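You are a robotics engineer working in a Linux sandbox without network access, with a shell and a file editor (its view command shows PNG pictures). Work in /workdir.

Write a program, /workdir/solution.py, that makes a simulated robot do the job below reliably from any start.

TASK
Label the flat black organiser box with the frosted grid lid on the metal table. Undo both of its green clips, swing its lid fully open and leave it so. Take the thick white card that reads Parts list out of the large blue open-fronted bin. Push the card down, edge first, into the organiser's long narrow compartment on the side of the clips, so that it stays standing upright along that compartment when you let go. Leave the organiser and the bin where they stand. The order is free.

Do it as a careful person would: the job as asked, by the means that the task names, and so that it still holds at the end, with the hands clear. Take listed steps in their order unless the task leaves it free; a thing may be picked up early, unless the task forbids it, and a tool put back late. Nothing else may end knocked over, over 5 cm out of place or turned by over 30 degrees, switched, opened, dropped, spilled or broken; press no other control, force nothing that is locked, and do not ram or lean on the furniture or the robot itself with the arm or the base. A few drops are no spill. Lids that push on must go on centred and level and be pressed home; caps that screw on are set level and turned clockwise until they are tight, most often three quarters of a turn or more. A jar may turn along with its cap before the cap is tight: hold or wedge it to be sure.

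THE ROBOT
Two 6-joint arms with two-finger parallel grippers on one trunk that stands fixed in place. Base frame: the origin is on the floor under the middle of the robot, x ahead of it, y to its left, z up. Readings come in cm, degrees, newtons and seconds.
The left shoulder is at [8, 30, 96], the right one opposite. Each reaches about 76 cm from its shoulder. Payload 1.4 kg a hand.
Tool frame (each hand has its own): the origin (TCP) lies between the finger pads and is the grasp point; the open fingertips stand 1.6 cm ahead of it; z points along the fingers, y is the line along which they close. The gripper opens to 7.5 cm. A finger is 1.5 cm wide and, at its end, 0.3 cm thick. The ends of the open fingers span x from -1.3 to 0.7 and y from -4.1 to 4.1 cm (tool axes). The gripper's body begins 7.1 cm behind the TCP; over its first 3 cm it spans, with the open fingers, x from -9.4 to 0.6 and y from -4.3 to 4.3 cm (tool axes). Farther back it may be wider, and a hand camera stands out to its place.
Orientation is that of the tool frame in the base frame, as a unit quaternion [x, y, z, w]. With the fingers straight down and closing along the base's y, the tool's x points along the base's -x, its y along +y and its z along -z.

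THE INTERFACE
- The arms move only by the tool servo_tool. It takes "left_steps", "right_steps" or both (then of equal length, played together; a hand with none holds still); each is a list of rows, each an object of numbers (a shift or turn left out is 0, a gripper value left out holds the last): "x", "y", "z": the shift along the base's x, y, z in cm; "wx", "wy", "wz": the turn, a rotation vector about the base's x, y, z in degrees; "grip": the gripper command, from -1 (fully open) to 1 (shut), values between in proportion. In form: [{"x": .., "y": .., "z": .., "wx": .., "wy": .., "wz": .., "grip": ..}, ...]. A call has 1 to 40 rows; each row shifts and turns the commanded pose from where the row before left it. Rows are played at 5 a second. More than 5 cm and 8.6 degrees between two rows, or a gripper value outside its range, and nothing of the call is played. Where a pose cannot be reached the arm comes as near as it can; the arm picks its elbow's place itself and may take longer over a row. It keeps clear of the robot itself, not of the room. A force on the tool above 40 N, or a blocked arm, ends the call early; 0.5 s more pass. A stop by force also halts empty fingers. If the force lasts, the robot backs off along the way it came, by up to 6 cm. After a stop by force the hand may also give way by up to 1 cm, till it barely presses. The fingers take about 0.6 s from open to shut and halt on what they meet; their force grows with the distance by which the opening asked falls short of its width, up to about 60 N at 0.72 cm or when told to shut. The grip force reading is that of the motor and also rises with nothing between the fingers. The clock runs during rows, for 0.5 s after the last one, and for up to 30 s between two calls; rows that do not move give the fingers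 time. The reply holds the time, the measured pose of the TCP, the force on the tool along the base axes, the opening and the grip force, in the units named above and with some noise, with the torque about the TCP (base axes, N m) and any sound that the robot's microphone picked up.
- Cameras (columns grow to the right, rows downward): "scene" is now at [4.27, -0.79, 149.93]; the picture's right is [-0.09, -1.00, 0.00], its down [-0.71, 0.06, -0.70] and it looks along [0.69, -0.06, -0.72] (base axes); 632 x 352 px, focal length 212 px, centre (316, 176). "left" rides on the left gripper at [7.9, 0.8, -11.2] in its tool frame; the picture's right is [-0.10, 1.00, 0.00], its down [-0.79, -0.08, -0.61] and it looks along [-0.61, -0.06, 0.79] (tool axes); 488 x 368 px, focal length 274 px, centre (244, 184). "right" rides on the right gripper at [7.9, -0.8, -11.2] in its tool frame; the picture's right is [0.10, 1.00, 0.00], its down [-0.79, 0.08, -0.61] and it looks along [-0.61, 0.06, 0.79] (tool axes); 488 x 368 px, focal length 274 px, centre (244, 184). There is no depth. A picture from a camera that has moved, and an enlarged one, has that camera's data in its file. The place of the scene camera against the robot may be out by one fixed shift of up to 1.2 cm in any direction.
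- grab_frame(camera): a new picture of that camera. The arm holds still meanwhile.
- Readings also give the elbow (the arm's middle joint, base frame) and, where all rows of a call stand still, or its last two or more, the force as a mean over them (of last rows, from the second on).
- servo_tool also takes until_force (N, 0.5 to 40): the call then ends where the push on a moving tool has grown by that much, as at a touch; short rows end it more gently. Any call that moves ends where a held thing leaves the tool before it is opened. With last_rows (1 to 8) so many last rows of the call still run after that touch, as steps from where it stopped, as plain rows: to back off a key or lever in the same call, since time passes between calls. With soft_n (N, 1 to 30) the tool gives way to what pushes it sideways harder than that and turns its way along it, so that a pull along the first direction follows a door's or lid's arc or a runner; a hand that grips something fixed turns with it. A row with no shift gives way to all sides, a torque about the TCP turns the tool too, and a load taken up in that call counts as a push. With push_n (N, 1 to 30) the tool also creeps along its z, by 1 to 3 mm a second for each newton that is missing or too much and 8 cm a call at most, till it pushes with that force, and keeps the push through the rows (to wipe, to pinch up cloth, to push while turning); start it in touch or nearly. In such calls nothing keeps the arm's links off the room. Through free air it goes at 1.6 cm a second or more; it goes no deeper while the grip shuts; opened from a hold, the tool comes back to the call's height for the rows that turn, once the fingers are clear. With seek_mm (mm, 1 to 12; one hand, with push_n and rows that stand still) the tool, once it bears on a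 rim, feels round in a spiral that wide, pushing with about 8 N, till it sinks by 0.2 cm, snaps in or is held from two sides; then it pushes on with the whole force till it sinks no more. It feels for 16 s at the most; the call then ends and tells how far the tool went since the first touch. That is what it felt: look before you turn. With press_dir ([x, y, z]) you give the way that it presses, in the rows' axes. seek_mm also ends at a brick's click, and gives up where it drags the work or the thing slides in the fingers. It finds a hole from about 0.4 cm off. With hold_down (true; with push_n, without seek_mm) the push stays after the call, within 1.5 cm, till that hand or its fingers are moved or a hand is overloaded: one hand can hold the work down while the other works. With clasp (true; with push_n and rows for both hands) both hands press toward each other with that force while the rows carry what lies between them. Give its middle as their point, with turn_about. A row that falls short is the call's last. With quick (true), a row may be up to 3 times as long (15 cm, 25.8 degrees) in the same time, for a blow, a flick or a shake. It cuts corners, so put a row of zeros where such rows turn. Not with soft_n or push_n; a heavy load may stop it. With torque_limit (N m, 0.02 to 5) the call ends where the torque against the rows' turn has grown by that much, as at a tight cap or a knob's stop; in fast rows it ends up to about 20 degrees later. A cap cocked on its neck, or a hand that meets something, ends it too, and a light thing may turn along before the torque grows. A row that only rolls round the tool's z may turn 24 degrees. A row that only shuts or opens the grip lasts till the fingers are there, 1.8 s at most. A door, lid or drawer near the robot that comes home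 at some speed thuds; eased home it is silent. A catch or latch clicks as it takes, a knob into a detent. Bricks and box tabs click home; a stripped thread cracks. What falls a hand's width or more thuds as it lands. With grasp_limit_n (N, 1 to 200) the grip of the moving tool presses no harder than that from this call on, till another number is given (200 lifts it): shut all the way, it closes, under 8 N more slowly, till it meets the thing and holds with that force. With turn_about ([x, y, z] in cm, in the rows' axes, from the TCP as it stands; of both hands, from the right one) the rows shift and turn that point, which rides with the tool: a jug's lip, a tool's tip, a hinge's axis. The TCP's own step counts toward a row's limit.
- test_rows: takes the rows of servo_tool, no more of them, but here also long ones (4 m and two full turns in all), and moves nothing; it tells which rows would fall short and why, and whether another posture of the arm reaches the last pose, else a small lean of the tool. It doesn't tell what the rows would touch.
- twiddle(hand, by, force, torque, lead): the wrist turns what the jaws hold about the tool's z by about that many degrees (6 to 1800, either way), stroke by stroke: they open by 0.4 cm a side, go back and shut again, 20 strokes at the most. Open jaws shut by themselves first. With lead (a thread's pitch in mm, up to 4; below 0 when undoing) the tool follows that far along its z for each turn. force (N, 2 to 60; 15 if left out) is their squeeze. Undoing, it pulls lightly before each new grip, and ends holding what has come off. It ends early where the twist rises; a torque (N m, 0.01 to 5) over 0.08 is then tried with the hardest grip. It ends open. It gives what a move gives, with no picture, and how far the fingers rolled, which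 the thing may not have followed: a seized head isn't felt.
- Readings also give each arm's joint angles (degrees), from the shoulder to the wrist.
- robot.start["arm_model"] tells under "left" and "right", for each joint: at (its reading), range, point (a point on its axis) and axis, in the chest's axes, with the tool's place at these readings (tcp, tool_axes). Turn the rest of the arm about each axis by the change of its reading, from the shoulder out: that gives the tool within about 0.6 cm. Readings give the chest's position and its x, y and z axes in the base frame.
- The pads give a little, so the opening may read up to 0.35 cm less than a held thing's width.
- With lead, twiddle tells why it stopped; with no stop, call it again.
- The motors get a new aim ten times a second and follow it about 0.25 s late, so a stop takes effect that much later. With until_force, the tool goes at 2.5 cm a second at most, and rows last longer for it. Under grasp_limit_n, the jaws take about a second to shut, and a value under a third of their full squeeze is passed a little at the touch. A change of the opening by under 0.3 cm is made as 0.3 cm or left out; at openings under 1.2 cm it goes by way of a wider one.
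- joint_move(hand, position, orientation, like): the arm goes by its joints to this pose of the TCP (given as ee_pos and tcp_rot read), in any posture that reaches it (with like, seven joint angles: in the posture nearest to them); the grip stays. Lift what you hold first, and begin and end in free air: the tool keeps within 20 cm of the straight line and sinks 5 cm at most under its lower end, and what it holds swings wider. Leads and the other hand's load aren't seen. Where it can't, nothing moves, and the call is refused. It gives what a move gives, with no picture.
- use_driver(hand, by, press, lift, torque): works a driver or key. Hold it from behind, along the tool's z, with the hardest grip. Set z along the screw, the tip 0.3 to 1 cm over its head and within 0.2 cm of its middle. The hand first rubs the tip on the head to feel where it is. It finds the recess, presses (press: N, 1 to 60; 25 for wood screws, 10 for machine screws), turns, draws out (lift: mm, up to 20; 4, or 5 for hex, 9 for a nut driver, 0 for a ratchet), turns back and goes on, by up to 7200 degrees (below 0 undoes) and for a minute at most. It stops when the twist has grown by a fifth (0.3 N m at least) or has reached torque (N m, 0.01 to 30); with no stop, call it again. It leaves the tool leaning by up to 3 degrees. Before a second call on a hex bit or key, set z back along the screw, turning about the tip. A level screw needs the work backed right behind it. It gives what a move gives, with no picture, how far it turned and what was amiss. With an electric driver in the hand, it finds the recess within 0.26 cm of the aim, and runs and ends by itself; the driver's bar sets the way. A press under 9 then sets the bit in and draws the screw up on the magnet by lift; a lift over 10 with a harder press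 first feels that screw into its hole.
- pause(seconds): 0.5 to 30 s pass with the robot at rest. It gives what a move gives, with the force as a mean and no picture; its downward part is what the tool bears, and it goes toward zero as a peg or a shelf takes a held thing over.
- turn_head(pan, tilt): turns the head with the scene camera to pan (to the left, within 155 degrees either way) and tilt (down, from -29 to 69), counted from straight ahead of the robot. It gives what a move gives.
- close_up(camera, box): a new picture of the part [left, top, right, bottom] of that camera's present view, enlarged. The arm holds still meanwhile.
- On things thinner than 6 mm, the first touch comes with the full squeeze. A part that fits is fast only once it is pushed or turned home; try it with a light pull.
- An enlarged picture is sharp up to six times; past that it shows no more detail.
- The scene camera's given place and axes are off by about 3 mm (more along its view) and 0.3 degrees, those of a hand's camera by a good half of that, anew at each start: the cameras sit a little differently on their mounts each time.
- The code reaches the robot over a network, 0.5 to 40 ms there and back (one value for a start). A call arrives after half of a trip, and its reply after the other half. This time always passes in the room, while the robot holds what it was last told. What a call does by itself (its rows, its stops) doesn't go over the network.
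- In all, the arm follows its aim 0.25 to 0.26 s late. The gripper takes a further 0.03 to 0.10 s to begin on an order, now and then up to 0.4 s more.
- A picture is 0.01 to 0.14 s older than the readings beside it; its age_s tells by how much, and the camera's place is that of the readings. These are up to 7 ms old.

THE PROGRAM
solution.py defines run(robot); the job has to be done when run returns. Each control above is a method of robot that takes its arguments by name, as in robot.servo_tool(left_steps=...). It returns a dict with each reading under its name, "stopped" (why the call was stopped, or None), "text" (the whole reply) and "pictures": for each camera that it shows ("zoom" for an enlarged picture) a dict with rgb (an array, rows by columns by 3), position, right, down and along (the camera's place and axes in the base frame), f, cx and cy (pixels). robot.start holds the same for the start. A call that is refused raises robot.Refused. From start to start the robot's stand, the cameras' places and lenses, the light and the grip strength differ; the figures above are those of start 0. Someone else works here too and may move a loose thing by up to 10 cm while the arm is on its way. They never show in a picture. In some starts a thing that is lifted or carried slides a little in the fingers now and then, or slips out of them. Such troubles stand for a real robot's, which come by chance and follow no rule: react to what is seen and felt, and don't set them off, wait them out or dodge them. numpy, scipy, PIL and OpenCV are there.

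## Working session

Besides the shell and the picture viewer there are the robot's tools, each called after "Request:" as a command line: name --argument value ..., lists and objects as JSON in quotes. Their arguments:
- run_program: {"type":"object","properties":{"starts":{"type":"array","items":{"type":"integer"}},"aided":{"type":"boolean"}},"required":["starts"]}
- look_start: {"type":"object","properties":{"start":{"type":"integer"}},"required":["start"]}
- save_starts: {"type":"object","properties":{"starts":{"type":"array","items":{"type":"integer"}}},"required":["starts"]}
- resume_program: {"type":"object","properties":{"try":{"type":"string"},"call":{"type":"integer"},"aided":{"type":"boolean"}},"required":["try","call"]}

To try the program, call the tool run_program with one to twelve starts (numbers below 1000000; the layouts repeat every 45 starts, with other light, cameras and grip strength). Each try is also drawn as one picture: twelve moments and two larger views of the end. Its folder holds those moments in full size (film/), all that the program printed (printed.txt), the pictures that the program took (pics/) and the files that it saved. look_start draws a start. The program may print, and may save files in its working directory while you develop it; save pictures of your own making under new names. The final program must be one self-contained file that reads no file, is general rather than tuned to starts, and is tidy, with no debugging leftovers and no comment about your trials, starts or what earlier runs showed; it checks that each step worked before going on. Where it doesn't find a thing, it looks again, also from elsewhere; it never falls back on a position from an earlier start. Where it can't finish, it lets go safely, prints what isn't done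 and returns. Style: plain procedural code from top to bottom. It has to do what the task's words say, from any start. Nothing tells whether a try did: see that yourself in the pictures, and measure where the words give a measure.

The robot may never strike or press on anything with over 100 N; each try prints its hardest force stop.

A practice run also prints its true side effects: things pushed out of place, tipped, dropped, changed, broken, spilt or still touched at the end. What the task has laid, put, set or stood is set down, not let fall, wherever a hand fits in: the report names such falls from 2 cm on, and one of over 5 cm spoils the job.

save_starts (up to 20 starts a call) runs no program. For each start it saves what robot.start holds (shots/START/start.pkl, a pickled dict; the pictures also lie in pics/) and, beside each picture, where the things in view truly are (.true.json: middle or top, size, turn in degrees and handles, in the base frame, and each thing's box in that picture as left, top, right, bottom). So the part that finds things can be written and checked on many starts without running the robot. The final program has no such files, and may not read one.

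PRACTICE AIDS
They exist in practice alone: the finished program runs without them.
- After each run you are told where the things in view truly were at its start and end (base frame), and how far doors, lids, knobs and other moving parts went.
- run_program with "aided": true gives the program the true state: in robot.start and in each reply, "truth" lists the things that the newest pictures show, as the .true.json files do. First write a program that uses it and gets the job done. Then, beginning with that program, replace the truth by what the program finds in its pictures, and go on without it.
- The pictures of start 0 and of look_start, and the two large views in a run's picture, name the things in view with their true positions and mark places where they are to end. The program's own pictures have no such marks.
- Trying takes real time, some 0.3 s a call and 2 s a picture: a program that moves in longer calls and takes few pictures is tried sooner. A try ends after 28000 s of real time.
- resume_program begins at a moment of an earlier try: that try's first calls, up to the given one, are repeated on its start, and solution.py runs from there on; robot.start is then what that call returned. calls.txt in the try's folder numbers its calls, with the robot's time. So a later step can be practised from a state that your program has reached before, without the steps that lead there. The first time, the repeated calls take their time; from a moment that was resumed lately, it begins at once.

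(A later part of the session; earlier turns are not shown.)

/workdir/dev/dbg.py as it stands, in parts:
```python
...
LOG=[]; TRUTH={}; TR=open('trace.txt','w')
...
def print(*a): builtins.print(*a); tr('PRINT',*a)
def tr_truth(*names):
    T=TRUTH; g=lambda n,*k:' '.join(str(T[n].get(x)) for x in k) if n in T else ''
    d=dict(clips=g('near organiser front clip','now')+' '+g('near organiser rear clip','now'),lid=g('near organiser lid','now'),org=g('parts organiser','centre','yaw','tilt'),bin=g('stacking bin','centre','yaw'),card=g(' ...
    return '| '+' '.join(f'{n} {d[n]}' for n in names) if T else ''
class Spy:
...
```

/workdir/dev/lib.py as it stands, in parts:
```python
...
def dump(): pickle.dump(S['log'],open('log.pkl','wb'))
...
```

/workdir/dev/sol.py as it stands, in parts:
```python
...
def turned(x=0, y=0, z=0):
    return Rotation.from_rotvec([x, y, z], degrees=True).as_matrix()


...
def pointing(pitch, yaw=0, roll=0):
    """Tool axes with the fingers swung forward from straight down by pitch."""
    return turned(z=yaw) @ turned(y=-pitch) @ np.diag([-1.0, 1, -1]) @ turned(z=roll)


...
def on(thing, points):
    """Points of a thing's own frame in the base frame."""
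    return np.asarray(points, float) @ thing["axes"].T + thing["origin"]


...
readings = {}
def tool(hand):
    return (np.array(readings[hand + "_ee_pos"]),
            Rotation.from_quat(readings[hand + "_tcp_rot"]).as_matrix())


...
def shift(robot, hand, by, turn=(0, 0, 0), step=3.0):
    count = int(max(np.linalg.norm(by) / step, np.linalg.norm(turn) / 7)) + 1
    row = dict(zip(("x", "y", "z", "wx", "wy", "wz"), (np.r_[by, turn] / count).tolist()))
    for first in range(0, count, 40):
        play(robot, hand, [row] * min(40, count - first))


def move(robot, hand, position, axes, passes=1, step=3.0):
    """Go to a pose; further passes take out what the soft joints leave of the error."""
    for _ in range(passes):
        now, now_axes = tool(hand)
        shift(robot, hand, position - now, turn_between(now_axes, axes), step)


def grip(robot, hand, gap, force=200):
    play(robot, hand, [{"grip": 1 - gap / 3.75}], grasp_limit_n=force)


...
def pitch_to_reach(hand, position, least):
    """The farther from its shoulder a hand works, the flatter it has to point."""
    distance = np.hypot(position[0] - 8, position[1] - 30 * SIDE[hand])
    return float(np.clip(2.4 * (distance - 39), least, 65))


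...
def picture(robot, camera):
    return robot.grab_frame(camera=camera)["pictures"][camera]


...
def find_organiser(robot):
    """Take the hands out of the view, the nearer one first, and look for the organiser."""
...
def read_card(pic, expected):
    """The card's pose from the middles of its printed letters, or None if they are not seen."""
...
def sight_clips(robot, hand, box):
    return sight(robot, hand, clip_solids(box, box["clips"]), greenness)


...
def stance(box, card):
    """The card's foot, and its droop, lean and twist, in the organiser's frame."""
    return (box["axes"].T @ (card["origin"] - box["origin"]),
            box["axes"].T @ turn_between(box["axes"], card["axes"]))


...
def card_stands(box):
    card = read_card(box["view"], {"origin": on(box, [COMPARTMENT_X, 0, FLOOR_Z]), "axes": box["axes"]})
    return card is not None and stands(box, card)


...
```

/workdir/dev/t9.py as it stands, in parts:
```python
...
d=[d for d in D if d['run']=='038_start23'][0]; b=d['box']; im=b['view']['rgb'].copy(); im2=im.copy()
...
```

```bash
cd /workdir; python3 - <<'EOF'
import glob,re,numpy as np
out=[]
for f in sorted(glob.glob('runs/0[2-5]*/trace.txt')):
    t=open(f).read()
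    m=re.findall(r'org \[([-\d.]+), ([-\d.]+), 87.5\] ([-\d.]+)',t)
    if len(m)>5 and 'END' in t:
        a=np.array(m,float); out.append((round(float(np.hypot(*(a[-1,:2]-a[0,:2]))),1),a[-1,2],f.split('/')[1]))
print(len(out)); print(sorted(out)[::-1][:12]); print(np.median([o[0] for o in out]))
EOF
tail -42 runs/044_start89/calls.txt | head -30; python3 -c "
import json,glob
j=json.load(open(glob.glob('/workdir/shots/0/pics/*scene.true.json')[0]))
for t in (j if isinstance(j,list) else j.get('things',j)):
    if 'organiser' in t['name'] or 'manual' in t['name'] or 'bin' in t['name']: print(t)
"
```

```text
55
[(1.7, np.float64(4.0), '047_start91'), (1.5, np.float64(2.0), '028_start14'), (1.4, np.float64(3.0), '025_start16'), (1.4, np.float64(1.0), '050_start70'), (1.3, np.float64(4.0), '047_start66'), (1.3, np.float64(2.0), '022_start7'), (1.1, np.float64(1.0), '047_start70'), (0.9, np.float64(3.0), '022_start3'), (0.9, np.float64(1.0), '047_start88'), (0.9, np.float64(1.0), '028_start13'), (0.9, np.float64(1.0), '027_start16'), (0.9, np.float64(0.0), '033_start51')]
0.5
172 193.9 s servo_tool
173 194.8 s servo_tool
174 196.4 s pause
175 196.4 s grab_frame
176 196.4 s close_up
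177 198.2 s servo_tool
178 199.1 s servo_tool
179 200.0 s servo_tool
180 200.9 s servo_tool
181 202.6 s servo_tool
182 204.3 s servo_tool
183 208.2 s servo_tool
184 208.2 s grab_frame
185 208.2 s close_up
186 208.6 s grab_frame
187 208.6 s close_up
188 210.2 s turn_head
189 210.2 s grab_frame
190 210.2 s close_up
191 212.1 s turn_head
192 212.1 s grab_frame
193 212.2 s close_up
194 213.7 s turn_head
195 213.7 s grab_frame
196 213.8 s close_up
197 215.2 s turn_head
198 215.3 s grab_frame
199 215.3 s close_up
200 215.7 s grab_frame
201 215.7 s close_up
{'name': 'near organiser front clip', 'centre': [40.7, -13.0, 89.3], 'handles': [[40.7, -13.0, 91.1]], 'moves': 'turns', 'axis': [0.0, -1.0, 0.0], 'pivot': [41.4, -13.0, 87.2], 'now': 0.0, 'shut_open': [0.0, 75.0], 'box': [336, 215, 350, 227]}
{'name': 'near organiser rear clip', 'centre': [40.7, 3.0, 89.3], 'handles': [[40.7, 3.0, 91.1]], 'moves': 'turns', 'axis': [0.0, -1.0, 0.0], 'pivot': [41.4, 3.0, 87.2], 'now': 0.0, 'shut_open': [0.0, 75.0], 'box': [286, 219, 300, 231]}
{'name': 'near organiser lid', 'centre': [48.6, -5.0, 90.4], 'handles': [[41.2, -5.0, 90.5]], 'moves': 'turns', 'axis': [0.0, 1.0, 0.0], 'pivot': [56.4, -5.0, 90.3], 'now': -0.0, 'shut_open': [0.0, 105.0], 'box': [280, 182, 354, 224]}
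{'name': 'parts manual', 'centre': [51.0, 18.9, 93.6], 'size': [1.2, 15.0, 16.5], 'yaw': -90.0, 'tilt': 0, 'foot_top_z': [85.4, 101.9], 'box': [230, 161, 250, 213]}
{'name': 'stacking bin', 'centre': [51.0, 27.0, 91.2], 'size': [23.1, 21.0, 12.5], 'yaw': -90.0, 'tilt': 0, 'foot_top_z': [85.0, 97.5], 'box': [185, 164, 261, 238]}
{'name': 'parts organiser', 'centre': [49.0, -5.0, 87.5], 'size': [14.8, 24.0, 5.0], 'yaw': 0.0, 'tilt': 0, 'foot_top_z': [85.0, 90.0], 'box': [281, 218, 353, 230]}
{'name': 'control cabinet door', 'centre': [38.0, 42.1, 47.0], 'handles': [[35.4, 64.0, 59.5]], 'moves': 'turns', 'axis': [0.0, 0.0, 1.0], 'pivot': [38.0, 14.8, 0.0], 'now': 0.0, 'shut_open': [0.0, 115.0], 'box': [106, 258, 279, 311]}
```

```bash
cd /workdir; cat > dev/t30.py <<'EOF'

def run(robot):
    robot=Spy(robot); readings.update(robot.start)
    box=find_organiser(robot)
    for k in ('parts manual','parts organiser','near organiser lid'): print(TRUTH.get(k))
    for lean in (0,20,35,45,56):
        c=read_card(box['view'],{'origin':on(box,[-6,0,0.9]),'axes':box['axes']@turned(y=lean)})
        print(lean, c and stance(box,c))
    pickle.dump(LOG,open('log.pkl','wb'))
EOF
cat dev/sol.py dev/dbg.py dev/t30.py > solution.py
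```

```text
(no output)
```

Request:
resume_program --try "044_start89" --call 183 --aided true

```text
start 89: the program ran to its end; ended at 208 s after 2 calls; force stops 0; side effects: none; picture: runs/051_start89/film.png
truly, at the start (base frame, cm): near organiser front clip middle [40.7, -18.0, 89.3], turned to 0.0 degrees (shut 0.0, open 75.0); near organiser rear clip middle [40.7, -2.0, 89.3], turned to 0.0 degrees (shut 0.0, open 75.0); near organiser lid middle [48.6, -10.0, 90.4], turned to -0.0 degrees (shut 0.0, open 105.0); parts manual middle [51.0, 13.9, 93.6], turned -90.0 degrees; parts organiser middle [49.0, -10.0, 87.5], turned 0.0 degrees; stacking bin middle [51.0, 22.0, 91.2], turned -90.0 degrees; front pull cord middle [68.7, -17.5, 86.1]; lid pull block middle [73.5, -16.2, 86.8], turned -90.0 degrees; rear pull cord middle [75.5, -16.0, 86.2]; waffle iron lid middle [79.5, -34.6, 92.5], turned to -0.0 degrees (shut 0.0, open 100.0); waffle iron middle [79.9, -34.6, 87.7], turned -90.0 degrees; browning dial middle [80.5, -34.6, 95.4], turned to 0.0 degrees (shut 0.0, open 240.0); cabinet latch middle [37.6, 59.7, 59.5], turned to -0.0 degrees (shut 0.0, open 90.0); round flask middle [71.8, 39.5, 91.8], turned -90.0 degrees; control cabinet door middle [38.0, 37.1, 47.0], turned to 0.0 degrees (shut 0.0, open 115.0); paper towel middle [82.8, -34.0, 85.0], its own corners [[65.8, -23.0, 85.0], [65.8, -45.0, 85.0], [99.8, -45.0, 85.0], [99.8, -23.0, 85.0]], 100% lying open
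truly, at the end (base frame, cm): near organiser front clip middle [39.9, -18.2, 87.0], turned to 75.0 degrees (shut 0.0, open 75.0); near organiser rear clip middle [39.5, -2.2, 87.0], turned to 75.0 degrees (shut 0.0, open 75.0); near organiser lid middle [59.1, -9.7, 97.8], turned to 105.0 degrees (shut 0.0, open 105.0); parts manual middle [50.0, -10.9, 90.7], turned -179.0 degrees; near organiser compartment top [45.9, -10.0, 85.4], turned 1.0 degrees; stacking bin middle [51.0, 22.0, 91.2], turned -90.0 degrees; parts organiser middle [49.6, -9.9, 87.5], turned 1.0 degrees
truly, parts that move: near organiser front clip turns from 0 (shut) to 75 (open) degrees: 0 at the start, 0 to 75 on the way, 75 at the end; near organiser rear clip turns from 0 (shut) to 75 (open) degrees: 0 at the start, 0 to 75 on the way, 75 at the end; near organiser lid turns from 0 (shut) to 105 (open) degrees: -0 at the start, -0 to 105 on the way, 105 at the end; waffle iron lid turns from 0 (shut) to 100 (open) degrees: -0 at the start, -0 to -0 on the way, -0 at the end; browning dial turns from 0 (shut) to 240 (open) degrees: 0 at the start, 0 to 0 on the way, 0 at the end; cabinet latch turns from 0 (shut) to 90 (open) degrees: -0 at the start, -0 to -0 on the way, -0 at the end; control cabinet door turns from 0 (shut) to 115 (open) degrees: 0 at the start, 0 to 0 on the way, 0 at the end
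{'name': 'parts manual', 'centre': [50.0, -10.9, 90.7], 'size': [1.2, 15.0, 16.5], 'yaw': -179.0, 'tilt': 59, 'foot_top_z': [85.9, 95.4]}
{'name': 'parts organiser', 'centre': [49.6, -9.9, 87.5], 'size': [14.8, 24.0, 5.0], 'yaw': 1.0, 'tilt': 0, 'foot_top_z': [85.0, 90.0]}
{'name': 'near organiser lid', 'centre': [59.1, -9.7, 97.8], 'handles': [[61.1, -9.7, 104.9]], 'moves': 'turns', 'axis': [-0.02, 1.0, 0.0], 'pivot': [56.9, -9.8, 90.3], 'now': 105.0, 'shut_open': [0.0, 105.0]}
0 (array([-6.61, -0.99,  1.38]), array([-0.6 , 60.95, -1.35]))
20 (array([-4.97, -1.52, -0.48]), array([ -8.97,  42.7 , -15.32]))
35 (array([-4.97, -1.52, -0.48]), array([ -8.97,  42.7 , -15.32]))
45 (array([-6.61, -0.99,  1.38]), array([-0.6 , 60.95, -1.35]))
56 (array([-6.61, -0.99,  1.38]), array([-0.6 , 60.95, -1.35]))
```

```bash
cd /workdir; cat > dev/t31.py <<'EOF'

def run(robot):
    robot=Spy(robot); readings.update(robot.start)
    box=find_organiser(robot)
    hand='right'
    axes = pointing(max(52,pitch_to_reach(hand,on(box,[-3,0,3]),52)), box["yaw"])
    tip = axes @ [-0.3, 0, 1.6]
    grip(robot, hand, 0)
    move(robot, hand, on(box, [-18, -4, 14]), axes)
    move(robot, hand, on(box, [-11, -4, 10]), axes, passes=2)
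    off, tilt = sight_clips(robot, hand, box)
    print(off)
    def tip_to(point, passes=1, step=1.0):
        move(robot, hand, on(box, point) - tip - off, tilt.T @ axes, passes, step)
        p,a=tool(hand)
        picture(robot,'scene')
        print(point, box['axes'].T@(p+tip+off-box['origin']), readings[hand+'_force'], tr_truth('card','org'))
    tip_to([-5,-1,5.5],2)
    tip_to([-4,-1,3.8],2,0.5)
    for k in range(9):
        shift(robot,hand,box['axes']@[0.6,0,-0.35],step=0.3)
        p,a=tool(hand)
        picture(robot,'scene')
        print(k, box['axes'].T@(p+tip+off-box['origin']), readings[hand+'_force'], tr_truth('card','org'))
        if TRUTH['parts manual']['tilt']<2: break
    picture(robot,hand)
    shift(robot,hand,-8*axes[:,2]+[0,0,2],step=1)
    box=find_organiser(robot); print(card_stands(box), tr_truth('card','org'))
EOF
cat dev/sol.py dev/dbg.py dev/t31.py > solution.py
```

```text
(no output)
```

Request:
resume_program --try "044_start89" --call 183 --aided true

```text
start 89: the program ran to its end; ended at 237 s after 37 calls; force stops 0; side effects: none; picture: runs/052_start89/film.png
truly, at the start (base frame, cm): near organiser front clip middle [40.7, -18.0, 89.3], turned to 0.0 degrees (shut 0.0, open 75.0); near organiser rear clip middle [40.7, -2.0, 89.3], turned to 0.0 degrees (shut 0.0, open 75.0); near organiser lid middle [48.6, -10.0, 90.4], turned to -0.0 degrees (shut 0.0, open 105.0); parts manual middle [51.0, 13.9, 93.6], turned -90.0 degrees; parts organiser middle [49.0, -10.0, 87.5], turned 0.0 degrees; stacking bin middle [51.0, 22.0, 91.2], turned -90.0 degrees; front pull cord middle [68.7, -17.5, 86.1]; lid pull block middle [73.5, -16.2, 86.8], turned -90.0 degrees; rear pull cord middle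 [75.5, -16.0, 86.2]; waffle iron lid middle [79.5, -34.6, 92.5], turned to -0.0 degrees (shut 0.0, open 100.0); waffle iron middle [79.9, -34.6, 87.7], turned -90.0 degrees; browning dial middle [80.5, -34.6, 95.4], turned to 0.0 degrees (shut 0.0, open 240.0); cabinet latch middle [37.6, 59.7, 59.5], turned to -0.0 degrees (shut 0.0, open 90.0); round flask middle [71.8, 39.5, 91.8], turned -90.0 degrees; control cabinet door middle [38.0, 37.1, 47.0], turned to 0.0 degrees (shut 0.0, open 115.0); paper towel middle [82.8, -34.0, 85.0], its own corners [[65.8, -23.0, 85.0], [65.8, -45.0, 85.0], [99.8, -45.0, 85.0], [99.8, -23.0, 85.0]], 100% lying open
truly, at the end (base frame, cm): near organiser front clip middle [44.1, -17.9, 87.0], turned to 75.0 degrees (shut 0.0, open 75.0); near organiser rear clip middle [43.7, -1.9, 87.0], turned to 75.0 degrees (shut 0.0, open 75.0); near organiser lid middle [63.3, -9.4, 97.8], turned to 105.0 degrees (shut 0.0, open 105.0); parts manual middle [53.9, -10.6, 90.6], turned -178.0 degrees; near organiser compartment top [50.0, -9.8, 85.4], turned 2.0 degrees; stacking bin middle [51.0, 22.0, 91.2], turned -90.0 degrees; parts organiser middle [53.7, -9.7, 87.5], turned 2.0 degrees
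truly, parts that move: near organiser front clip turns from 0 (shut) to 75 (open) degrees: 0 at the start, 0 to 75 on the way, 75 at the end; near organiser rear clip turns from 0 (shut) to 75 (open) degrees: 0 at the start, 0 to 75 on the way, 75 at the end; near organiser lid turns from 0 (shut) to 105 (open) degrees: -0 at the start, -0 to 105 on the way, 105 at the end; waffle iron lid turns from 0 (shut) to 100 (open) degrees: -0 at the start, -0 to -0 on the way, -0 at the end; browning dial turns from 0 (shut) to 240 (open) degrees: 0 at the start, 0 to 0 on the way, 0 at the end; cabinet latch turns from 0 (shut) to 90 (open) degrees: -0 at the start, -0 to -0 on the way, -0 at the end; control cabinet door turns from 0 (shut) to 115 (open) degrees: 0 at the start, 0 to 0 on the way, 0 at the end
[-0.41  0.07 -0.16]
[-5, -1, 5.5] [-4.96 -0.94  5.6 ] [-3.0, -2.7, -0.3] | card [50.0, -10.9, 90.7] -179.0 59 [85.9, 95.4] org [49.6, -9.9, 87.5] 1.0 0
[-4, -1, 3.8] [-4.   -0.9   4.06] [-5.6, -2.0, 3.6] | card [49.7, -10.9, 90.6] -179.0 55 [85.4, 95.7] org [49.6, -9.9, 87.5] 1.0 0
0 [-3.27 -0.77  4.14] [-6.6, -1.3, 3.0] | card [50.3, -10.8, 90.6] -179.0 55 [85.4, 95.8] org [50.1, -9.8, 87.5] 1.0 0
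1 [-2.5  -0.65  4.21] [-7.3, -2.0, 4.2] | card [51.0, -10.7, 90.6] -179.0 55 [85.4, 95.8] org [50.8, -9.7, 87.5] 1.0 0
2 [-1.63 -0.51  4.25] [-9.5, -4.8, 5.0] | card [51.7, -10.5, 90.6] -179.0 55 [85.4, 95.8] org [51.5, -9.6, 87.5] 1.0 0
3 [-0.7  -0.42  4.27] [-6.1, -2.0, 5.0] | card [52.7, -10.4, 90.6] -179.0 55 [85.4, 95.8] org [52.5, -9.5, 87.5] 1.0 0
4 [ 0.05 -0.32  4.27] [-7.1, -2.2, 6.4] | card [53.4, -10.3, 90.6] -179.0 55 [85.4, 95.8] org [53.2, -9.4, 87.5] 1.0 0
5 [ 0.84 -0.2   4.26] [-7.8, -1.6, 6.3] | card [54.1, -10.2, 90.6] -179.0 55 [85.4, 95.8] org [53.9, -9.3, 87.5] 1.0 0
6 [ 1.56 -0.14  4.27] [-8.7, -2.7, 7.7] | card [54.9, -10.1, 90.6] -179.0 55 [85.4, 95.8] org [54.7, -9.2, 87.5] 1.0 0
7 [ 2.36 -0.05  4.26] [-6.9, -1.1, 7.3] | card [55.7, -10.0, 90.6] -179.0 55 [85.4, 95.8] org [55.5, -9.1, 87.5] 1.0 0
8 [3.16 0.05 4.24] [-7.1, -0.9, 8.5] | card [56.5, -9.9, 90.6] -179.0 55 [85.4, 95.8] org [56.3, -9.0, 87.5] 1.0 0
False | card [53.9, -10.6, 90.6] -178.0 56 [85.4, 95.7] org [53.7, -9.7, 87.5] 2.0 0
```

```bash
cd /workdir; cat > dev/force_fail.py <<'EOF'

_shc=see_held_card; CNT=[0]
def see_held_card(robot,held):
    CNT[0]+=1
    if CNT[0] in (1,3): raise RuntimeError('forced')
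    return _shc(robot,held)
EOF
cat dev/sol.py dev/dbg.py dev/force_fail.py > solution.py
```

```text
(no output)
```

Request:
run_program --starts '[0,1,3]' --aided true

```text
start 0: the program ran to its end; ended at 283 s after 255 calls; force stops 0; side effects: none; picture: runs/053_start0/film.png
truly, at the start (base frame, cm): near organiser front clip middle [40.7, -13.0, 89.3], turned to 0.0 degrees (shut 0.0, open 75.0); near organiser rear clip middle [40.7, 3.0, 89.3], turned to 0.0 degrees (shut 0.0, open 75.0); near organiser lid middle [48.6, -5.0, 90.4], turned to -0.0 degrees (shut 0.0, open 105.0); parts manual middle [51.0, 18.9, 93.6], turned -90.0 degrees; stacking bin middle [51.0, 27.0, 91.2], turned -90.0 degrees; parts organiser middle [49.0, -5.0, 87.5], turned 0.0 degrees; front pull cord middle [68.7, -12.5, 86.1]; lid pull block middle [73.5, -11.2, 86.8], turned -90.0 degrees; waffle iron lid middle [79.5, -29.6, 92.5], turned to -0.0 degrees (shut 0.0, open 100.0); waffle iron middle [79.9, -29.6, 87.7], turned -90.0 degrees; rear pull cord middle [75.5, -11.0, 86.2]; browning dial middle [80.5, -29.6, 95.4], turned to 0.0 degrees (shut 0.0, open 240.0); paper towel middle [82.8, -29.0, 85.0], its own corners [[65.8, -18.0, 85.0], [65.8, -40.0, 85.0], [99.8, -40.0, 85.0], [99.8, -18.0, 85.0]], 100% lying open; round flask middle [71.8, 44.5, 91.8], turned -90.0 degrees; control cabinet door middle [38.0, 42.1, 47.0], turned to 0.0 degrees (shut 0.0, open 115.0)
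truly, at the end (base frame, cm): near organiser front clip middle [39.5, -13.1, 87.0], turned to 75.0 degrees (shut 0.0, open 75.0); near organiser rear clip middle [39.3, 2.9, 87.0], turned to 75.0 degrees (shut 0.0, open 75.0); near organiser lid middle [58.7, -4.8, 97.8], turned to 105.0 degrees (shut 0.0, open 105.0); parts manual middle [46.3, -5.0, 93.6], turned -178.0 degrees; near organiser compartment top [45.5, -5.0, 85.4], turned 1.0 degrees; stacking bin middle [51.0, 27.0, 91.2], turned -90.0 degrees; parts organiser middle [49.2, -5.0, 87.5], turned 1.0 degrees
truly, parts that move: near organiser front clip turns from 0 (shut) to 75 (open) degrees: 0 at the start, 0 to 75 on the way, 75 at the end; near organiser rear clip turns from 0 (shut) to 75 (open) degrees: 0 at the start, 0 to 75 on the way, 75 at the end; near organiser lid turns from 0 (shut) to 105 (open) degrees: -0 at the start, -0 to 105 on the way, 105 at the end; waffle iron lid turns from 0 (shut) to 100 (open) degrees: -0 at the start, -0 to -0 on the way, -0 at the end; browning dial turns from 0 (shut) to 240 (open) degrees: 0 at the start, 0 to 0 on the way, 0 at the end; control cabinet door turns from 0 (shut) to 115 (open) degrees: 0 at the start, 0 to 0 on the way, 0 at the end
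Looking again: forced
Looking again: forced
The clips are undone, the lid is open and the card stands in the organiser.

start 1: the program ran to its end; ended at 288 s after 247 calls; force stops 0; side effects: none; picture: runs/053_start1/film.png
truly, at the start (base frame, cm): near organiser front clip middle [45.7, -23.0, 89.3], turned to 0.0 degrees (shut 0.0, open 75.0); near organiser rear clip middle [45.7, -7.0, 89.3], turned to 0.0 degrees (shut 0.0, open 75.0); near organiser lid middle [53.6, -15.0, 90.4], turned to -0.0 degrees (shut 0.0, open 105.0); parts manual middle [56.0, 8.9, 93.6], turned -90.0 degrees; parts organiser middle [54.0, -15.0, 87.5], turned 0.0 degrees; stacking bin middle [56.0, 17.0, 91.2], turned -90.0 degrees; front pull cord middle [73.7, -22.5, 86.1]; lid pull block middle [78.5, -21.2, 86.8], turned -90.0 degrees; cabinet latch middle [42.6, 54.7, 59.5], turned to -0.0 degrees (shut 0.0, open 90.0); rear pull cord middle [80.5, -21.0, 86.2]; control cabinet door middle [43.0, 32.1, 47.0], turned to 0.0 degrees (shut 0.0, open 115.0)
truly, at the end (base frame, cm): near organiser front clip middle [44.8, -22.9, 87.0], turned to 75.0 degrees (shut 0.0, open 75.0); near organiser rear clip middle [44.4, -7.0, 87.0], turned to 75.0 degrees (shut 0.0, open 75.0); near organiser lid middle [64.0, -14.6, 97.8], turned to 105.0 degrees (shut 0.0, open 105.0); parts manual middle [51.2, -15.5, 93.6], turned -178.0 degrees; near organiser compartment top [50.7, -14.8, 85.4], turned 1.0 degrees; parts organiser middle [54.4, -14.8, 87.5], turned 1.0 degrees; stacking bin middle [56.0, 17.0, 91.2], turned -90.0 degrees
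truly, parts that move: near organiser front clip turns from 0 (shut) to 75 (open) degrees: 0 at the start, 0 to 75 on the way, 75 at the end; near organiser rear clip turns from 0 (shut) to 75 (open) degrees: 0 at the start, 0 to 75 on the way, 75 at the end; near organiser lid turns from 0 (shut) to 105 (open) degrees: -0 at the start, -0 to 105 on the way, 105 at the end; cabinet latch turns from 0 (shut) to 90 (open) degrees: -0 at the start, -0 to -0 on the way, -0 at the end; control cabinet door turns from 0 (shut) to 115 (open) degrees: 0 at the start, 0 to 0 on the way, 0 at the end; waffle iron lid turns from 0 (shut) to 100 (open) degrees: -0 at the start, -0 to -0 on the way, -0 at the end; browning dial turns from 0 (shut) to 240 (open) degrees: 0 at the start, 0 to 0 on the way, 0 at the end
Looking again: forced
Looking again: forced
The clips are undone, the lid is open and the card stands in the organiser.

start 3: the program ran to its end; ended at 291 s after 250 calls; force stops 0; side effects: none; picture: runs/053_start3/film.png
truly, at the start (base frame, cm): near organiser front clip middle [50.7, -18.0, 89.3], turned to 0.0 degrees (shut 0.0, open 75.0); near organiser rear clip middle [50.7, -2.0, 89.3], turned to 0.0 degrees (shut 0.0, open 75.0); near organiser lid middle [58.6, -10.0, 90.4], turned to -0.0 degrees (shut 0.0, open 105.0); parts manual middle [61.0, 13.9, 93.6], turned -90.0 degrees; near organiser compartment top [55.3, -10.0, 85.4], turned 0.0 degrees; stacking bin middle [61.0, 22.0, 91.2], turned -90.0 degrees; parts organiser middle [59.0, -10.0, 87.5], turned 0.0 degrees; front pull cord middle [78.7, -17.5, 86.1]; cabinet latch middle [47.6, 59.7, 59.5], turned to -0.0 degrees (shut 0.0, open 90.0); control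 cabinet door middle [48.0, 37.1, 47.0], turned to 0.0 degrees (shut 0.0, open 115.0); round flask middle [81.8, 39.5, 91.8], turned -90.0 degrees
truly, at the end (base frame, cm): near organiser front clip middle [50.4, -18.1, 87.0], turned to 75.0 degrees (shut 0.0, open 75.0); near organiser rear clip middle [49.7, -2.1, 87.0], turned to 75.0 degrees (shut 0.0, open 75.0); near organiser lid middle [69.4, -9.4, 97.8], turned to 105.0 degrees (shut 0.0, open 105.0); parts manual middle [56.6, -10.2, 93.6], turned -178.0 degrees; near organiser compartment top [56.2, -9.9, 85.4], turned 2.0 degrees; stacking bin middle [61.0, 22.0, 91.2], turned -90.0 degrees
truly, parts that move: near organiser front clip turns from 0 (shut) to 75 (open) degrees: 0 at the start, 0 to 75 on the way, 75 at the end; near organiser rear clip turns from 0 (shut) to 75 (open) degrees: 0 at the start, 0 to 75 on the way, 75 at the end; near organiser lid turns from 0 (shut) to 105 (open) degrees: -0 at the start, -0 to 105 on the way, 105 at the end; cabinet latch turns from 0 (shut) to 90 (open) degrees: -0 at the start, -0 to -0 on the way, -0 at the end; control cabinet door turns from 0 (shut) to 115 (open) degrees: 0 at the start, 0 to 0 on the way, 0 at the end; waffle iron lid turns from 0 (shut) to 100 (open) degrees: -0 at the start, -0 to -0 on the way, -0 at the end; browning dial turns from 0 (shut) to 240 (open) degrees: 0 at the start, 0 to 0 on the way, 0 at the end
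Looking again: forced
Looking again: forced
The clips are undone, the lid is open and the card stands in the organiser.
```

```bash
cd /workdir; cp dev/sol.py solution.py; python3 -m pyflakes solution.py 2>&1 | head; awk 'length>120' solution.py | wc -l; python3 - <<'EOF'
import ast,re
s=open('/workdir/solution.py').read(); t=ast.parse(s)
names=[n.name for n in t.body if isinstance(n,ast.FunctionDef)]+[n.targets[0].id for n in t.body if isinstance(n,ast.Assign)]
print([n for n in names if len(re.findall(r'\b'+n+r'\b',s))<2])
print(re.findall(r'open\(|truth|pickle|print\(.*',s))
EOF
grep -h JUMP runs/*/trace.txt | grep -v "parts manual" | cut -c1-150 | head
```

```text
python3.13: No module named pyflakes
0
['run']
['open(', 'print("Looking again:", trouble)', 'print("The clips are undone, the lid is open and the card stands in the organiser.")', 'print(f"Not done: {\', \'.join(to_do)} ({trouble}).")']
  225 JUMP stacking bin [51.1, 22.0, 91.2] -> [51.4, 20.9, 91.2] -93.0 0 L [47.94, 11.91, 101.69] R [26.84, -38.18, 104.19]
  214 JUMP stacking bin [56.1, 16.9, 91.2] -> [56.5, 15.9, 91.2] -93.0 0 L [53.04, 6.63, 102.67] R [27.04, -38.07, 104.0]
  210 JUMP stacking bin [56.0, 17.0, 91.2] -> [56.1, 13.8, 91.2] -87.0 0 L [51.59, -12.61, 107.76] R [26.85, -38.06, 104.01]
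  223 JUMP parts organiser [51.5, -9.6, 87.5] -> [52.5, -9.5, 87.5] 1.0 0 L [26.66, 37.87, 103.72] R [47.56, -10.24, 90.15]
  230 JUMP parts organiser [56.3, -9.0, 87.5] -> [53.7, -9.7, 87.5] 2.0 0 L [26.67, 37.87, 103.74] R [44.03, -10.88, 93.03]
```

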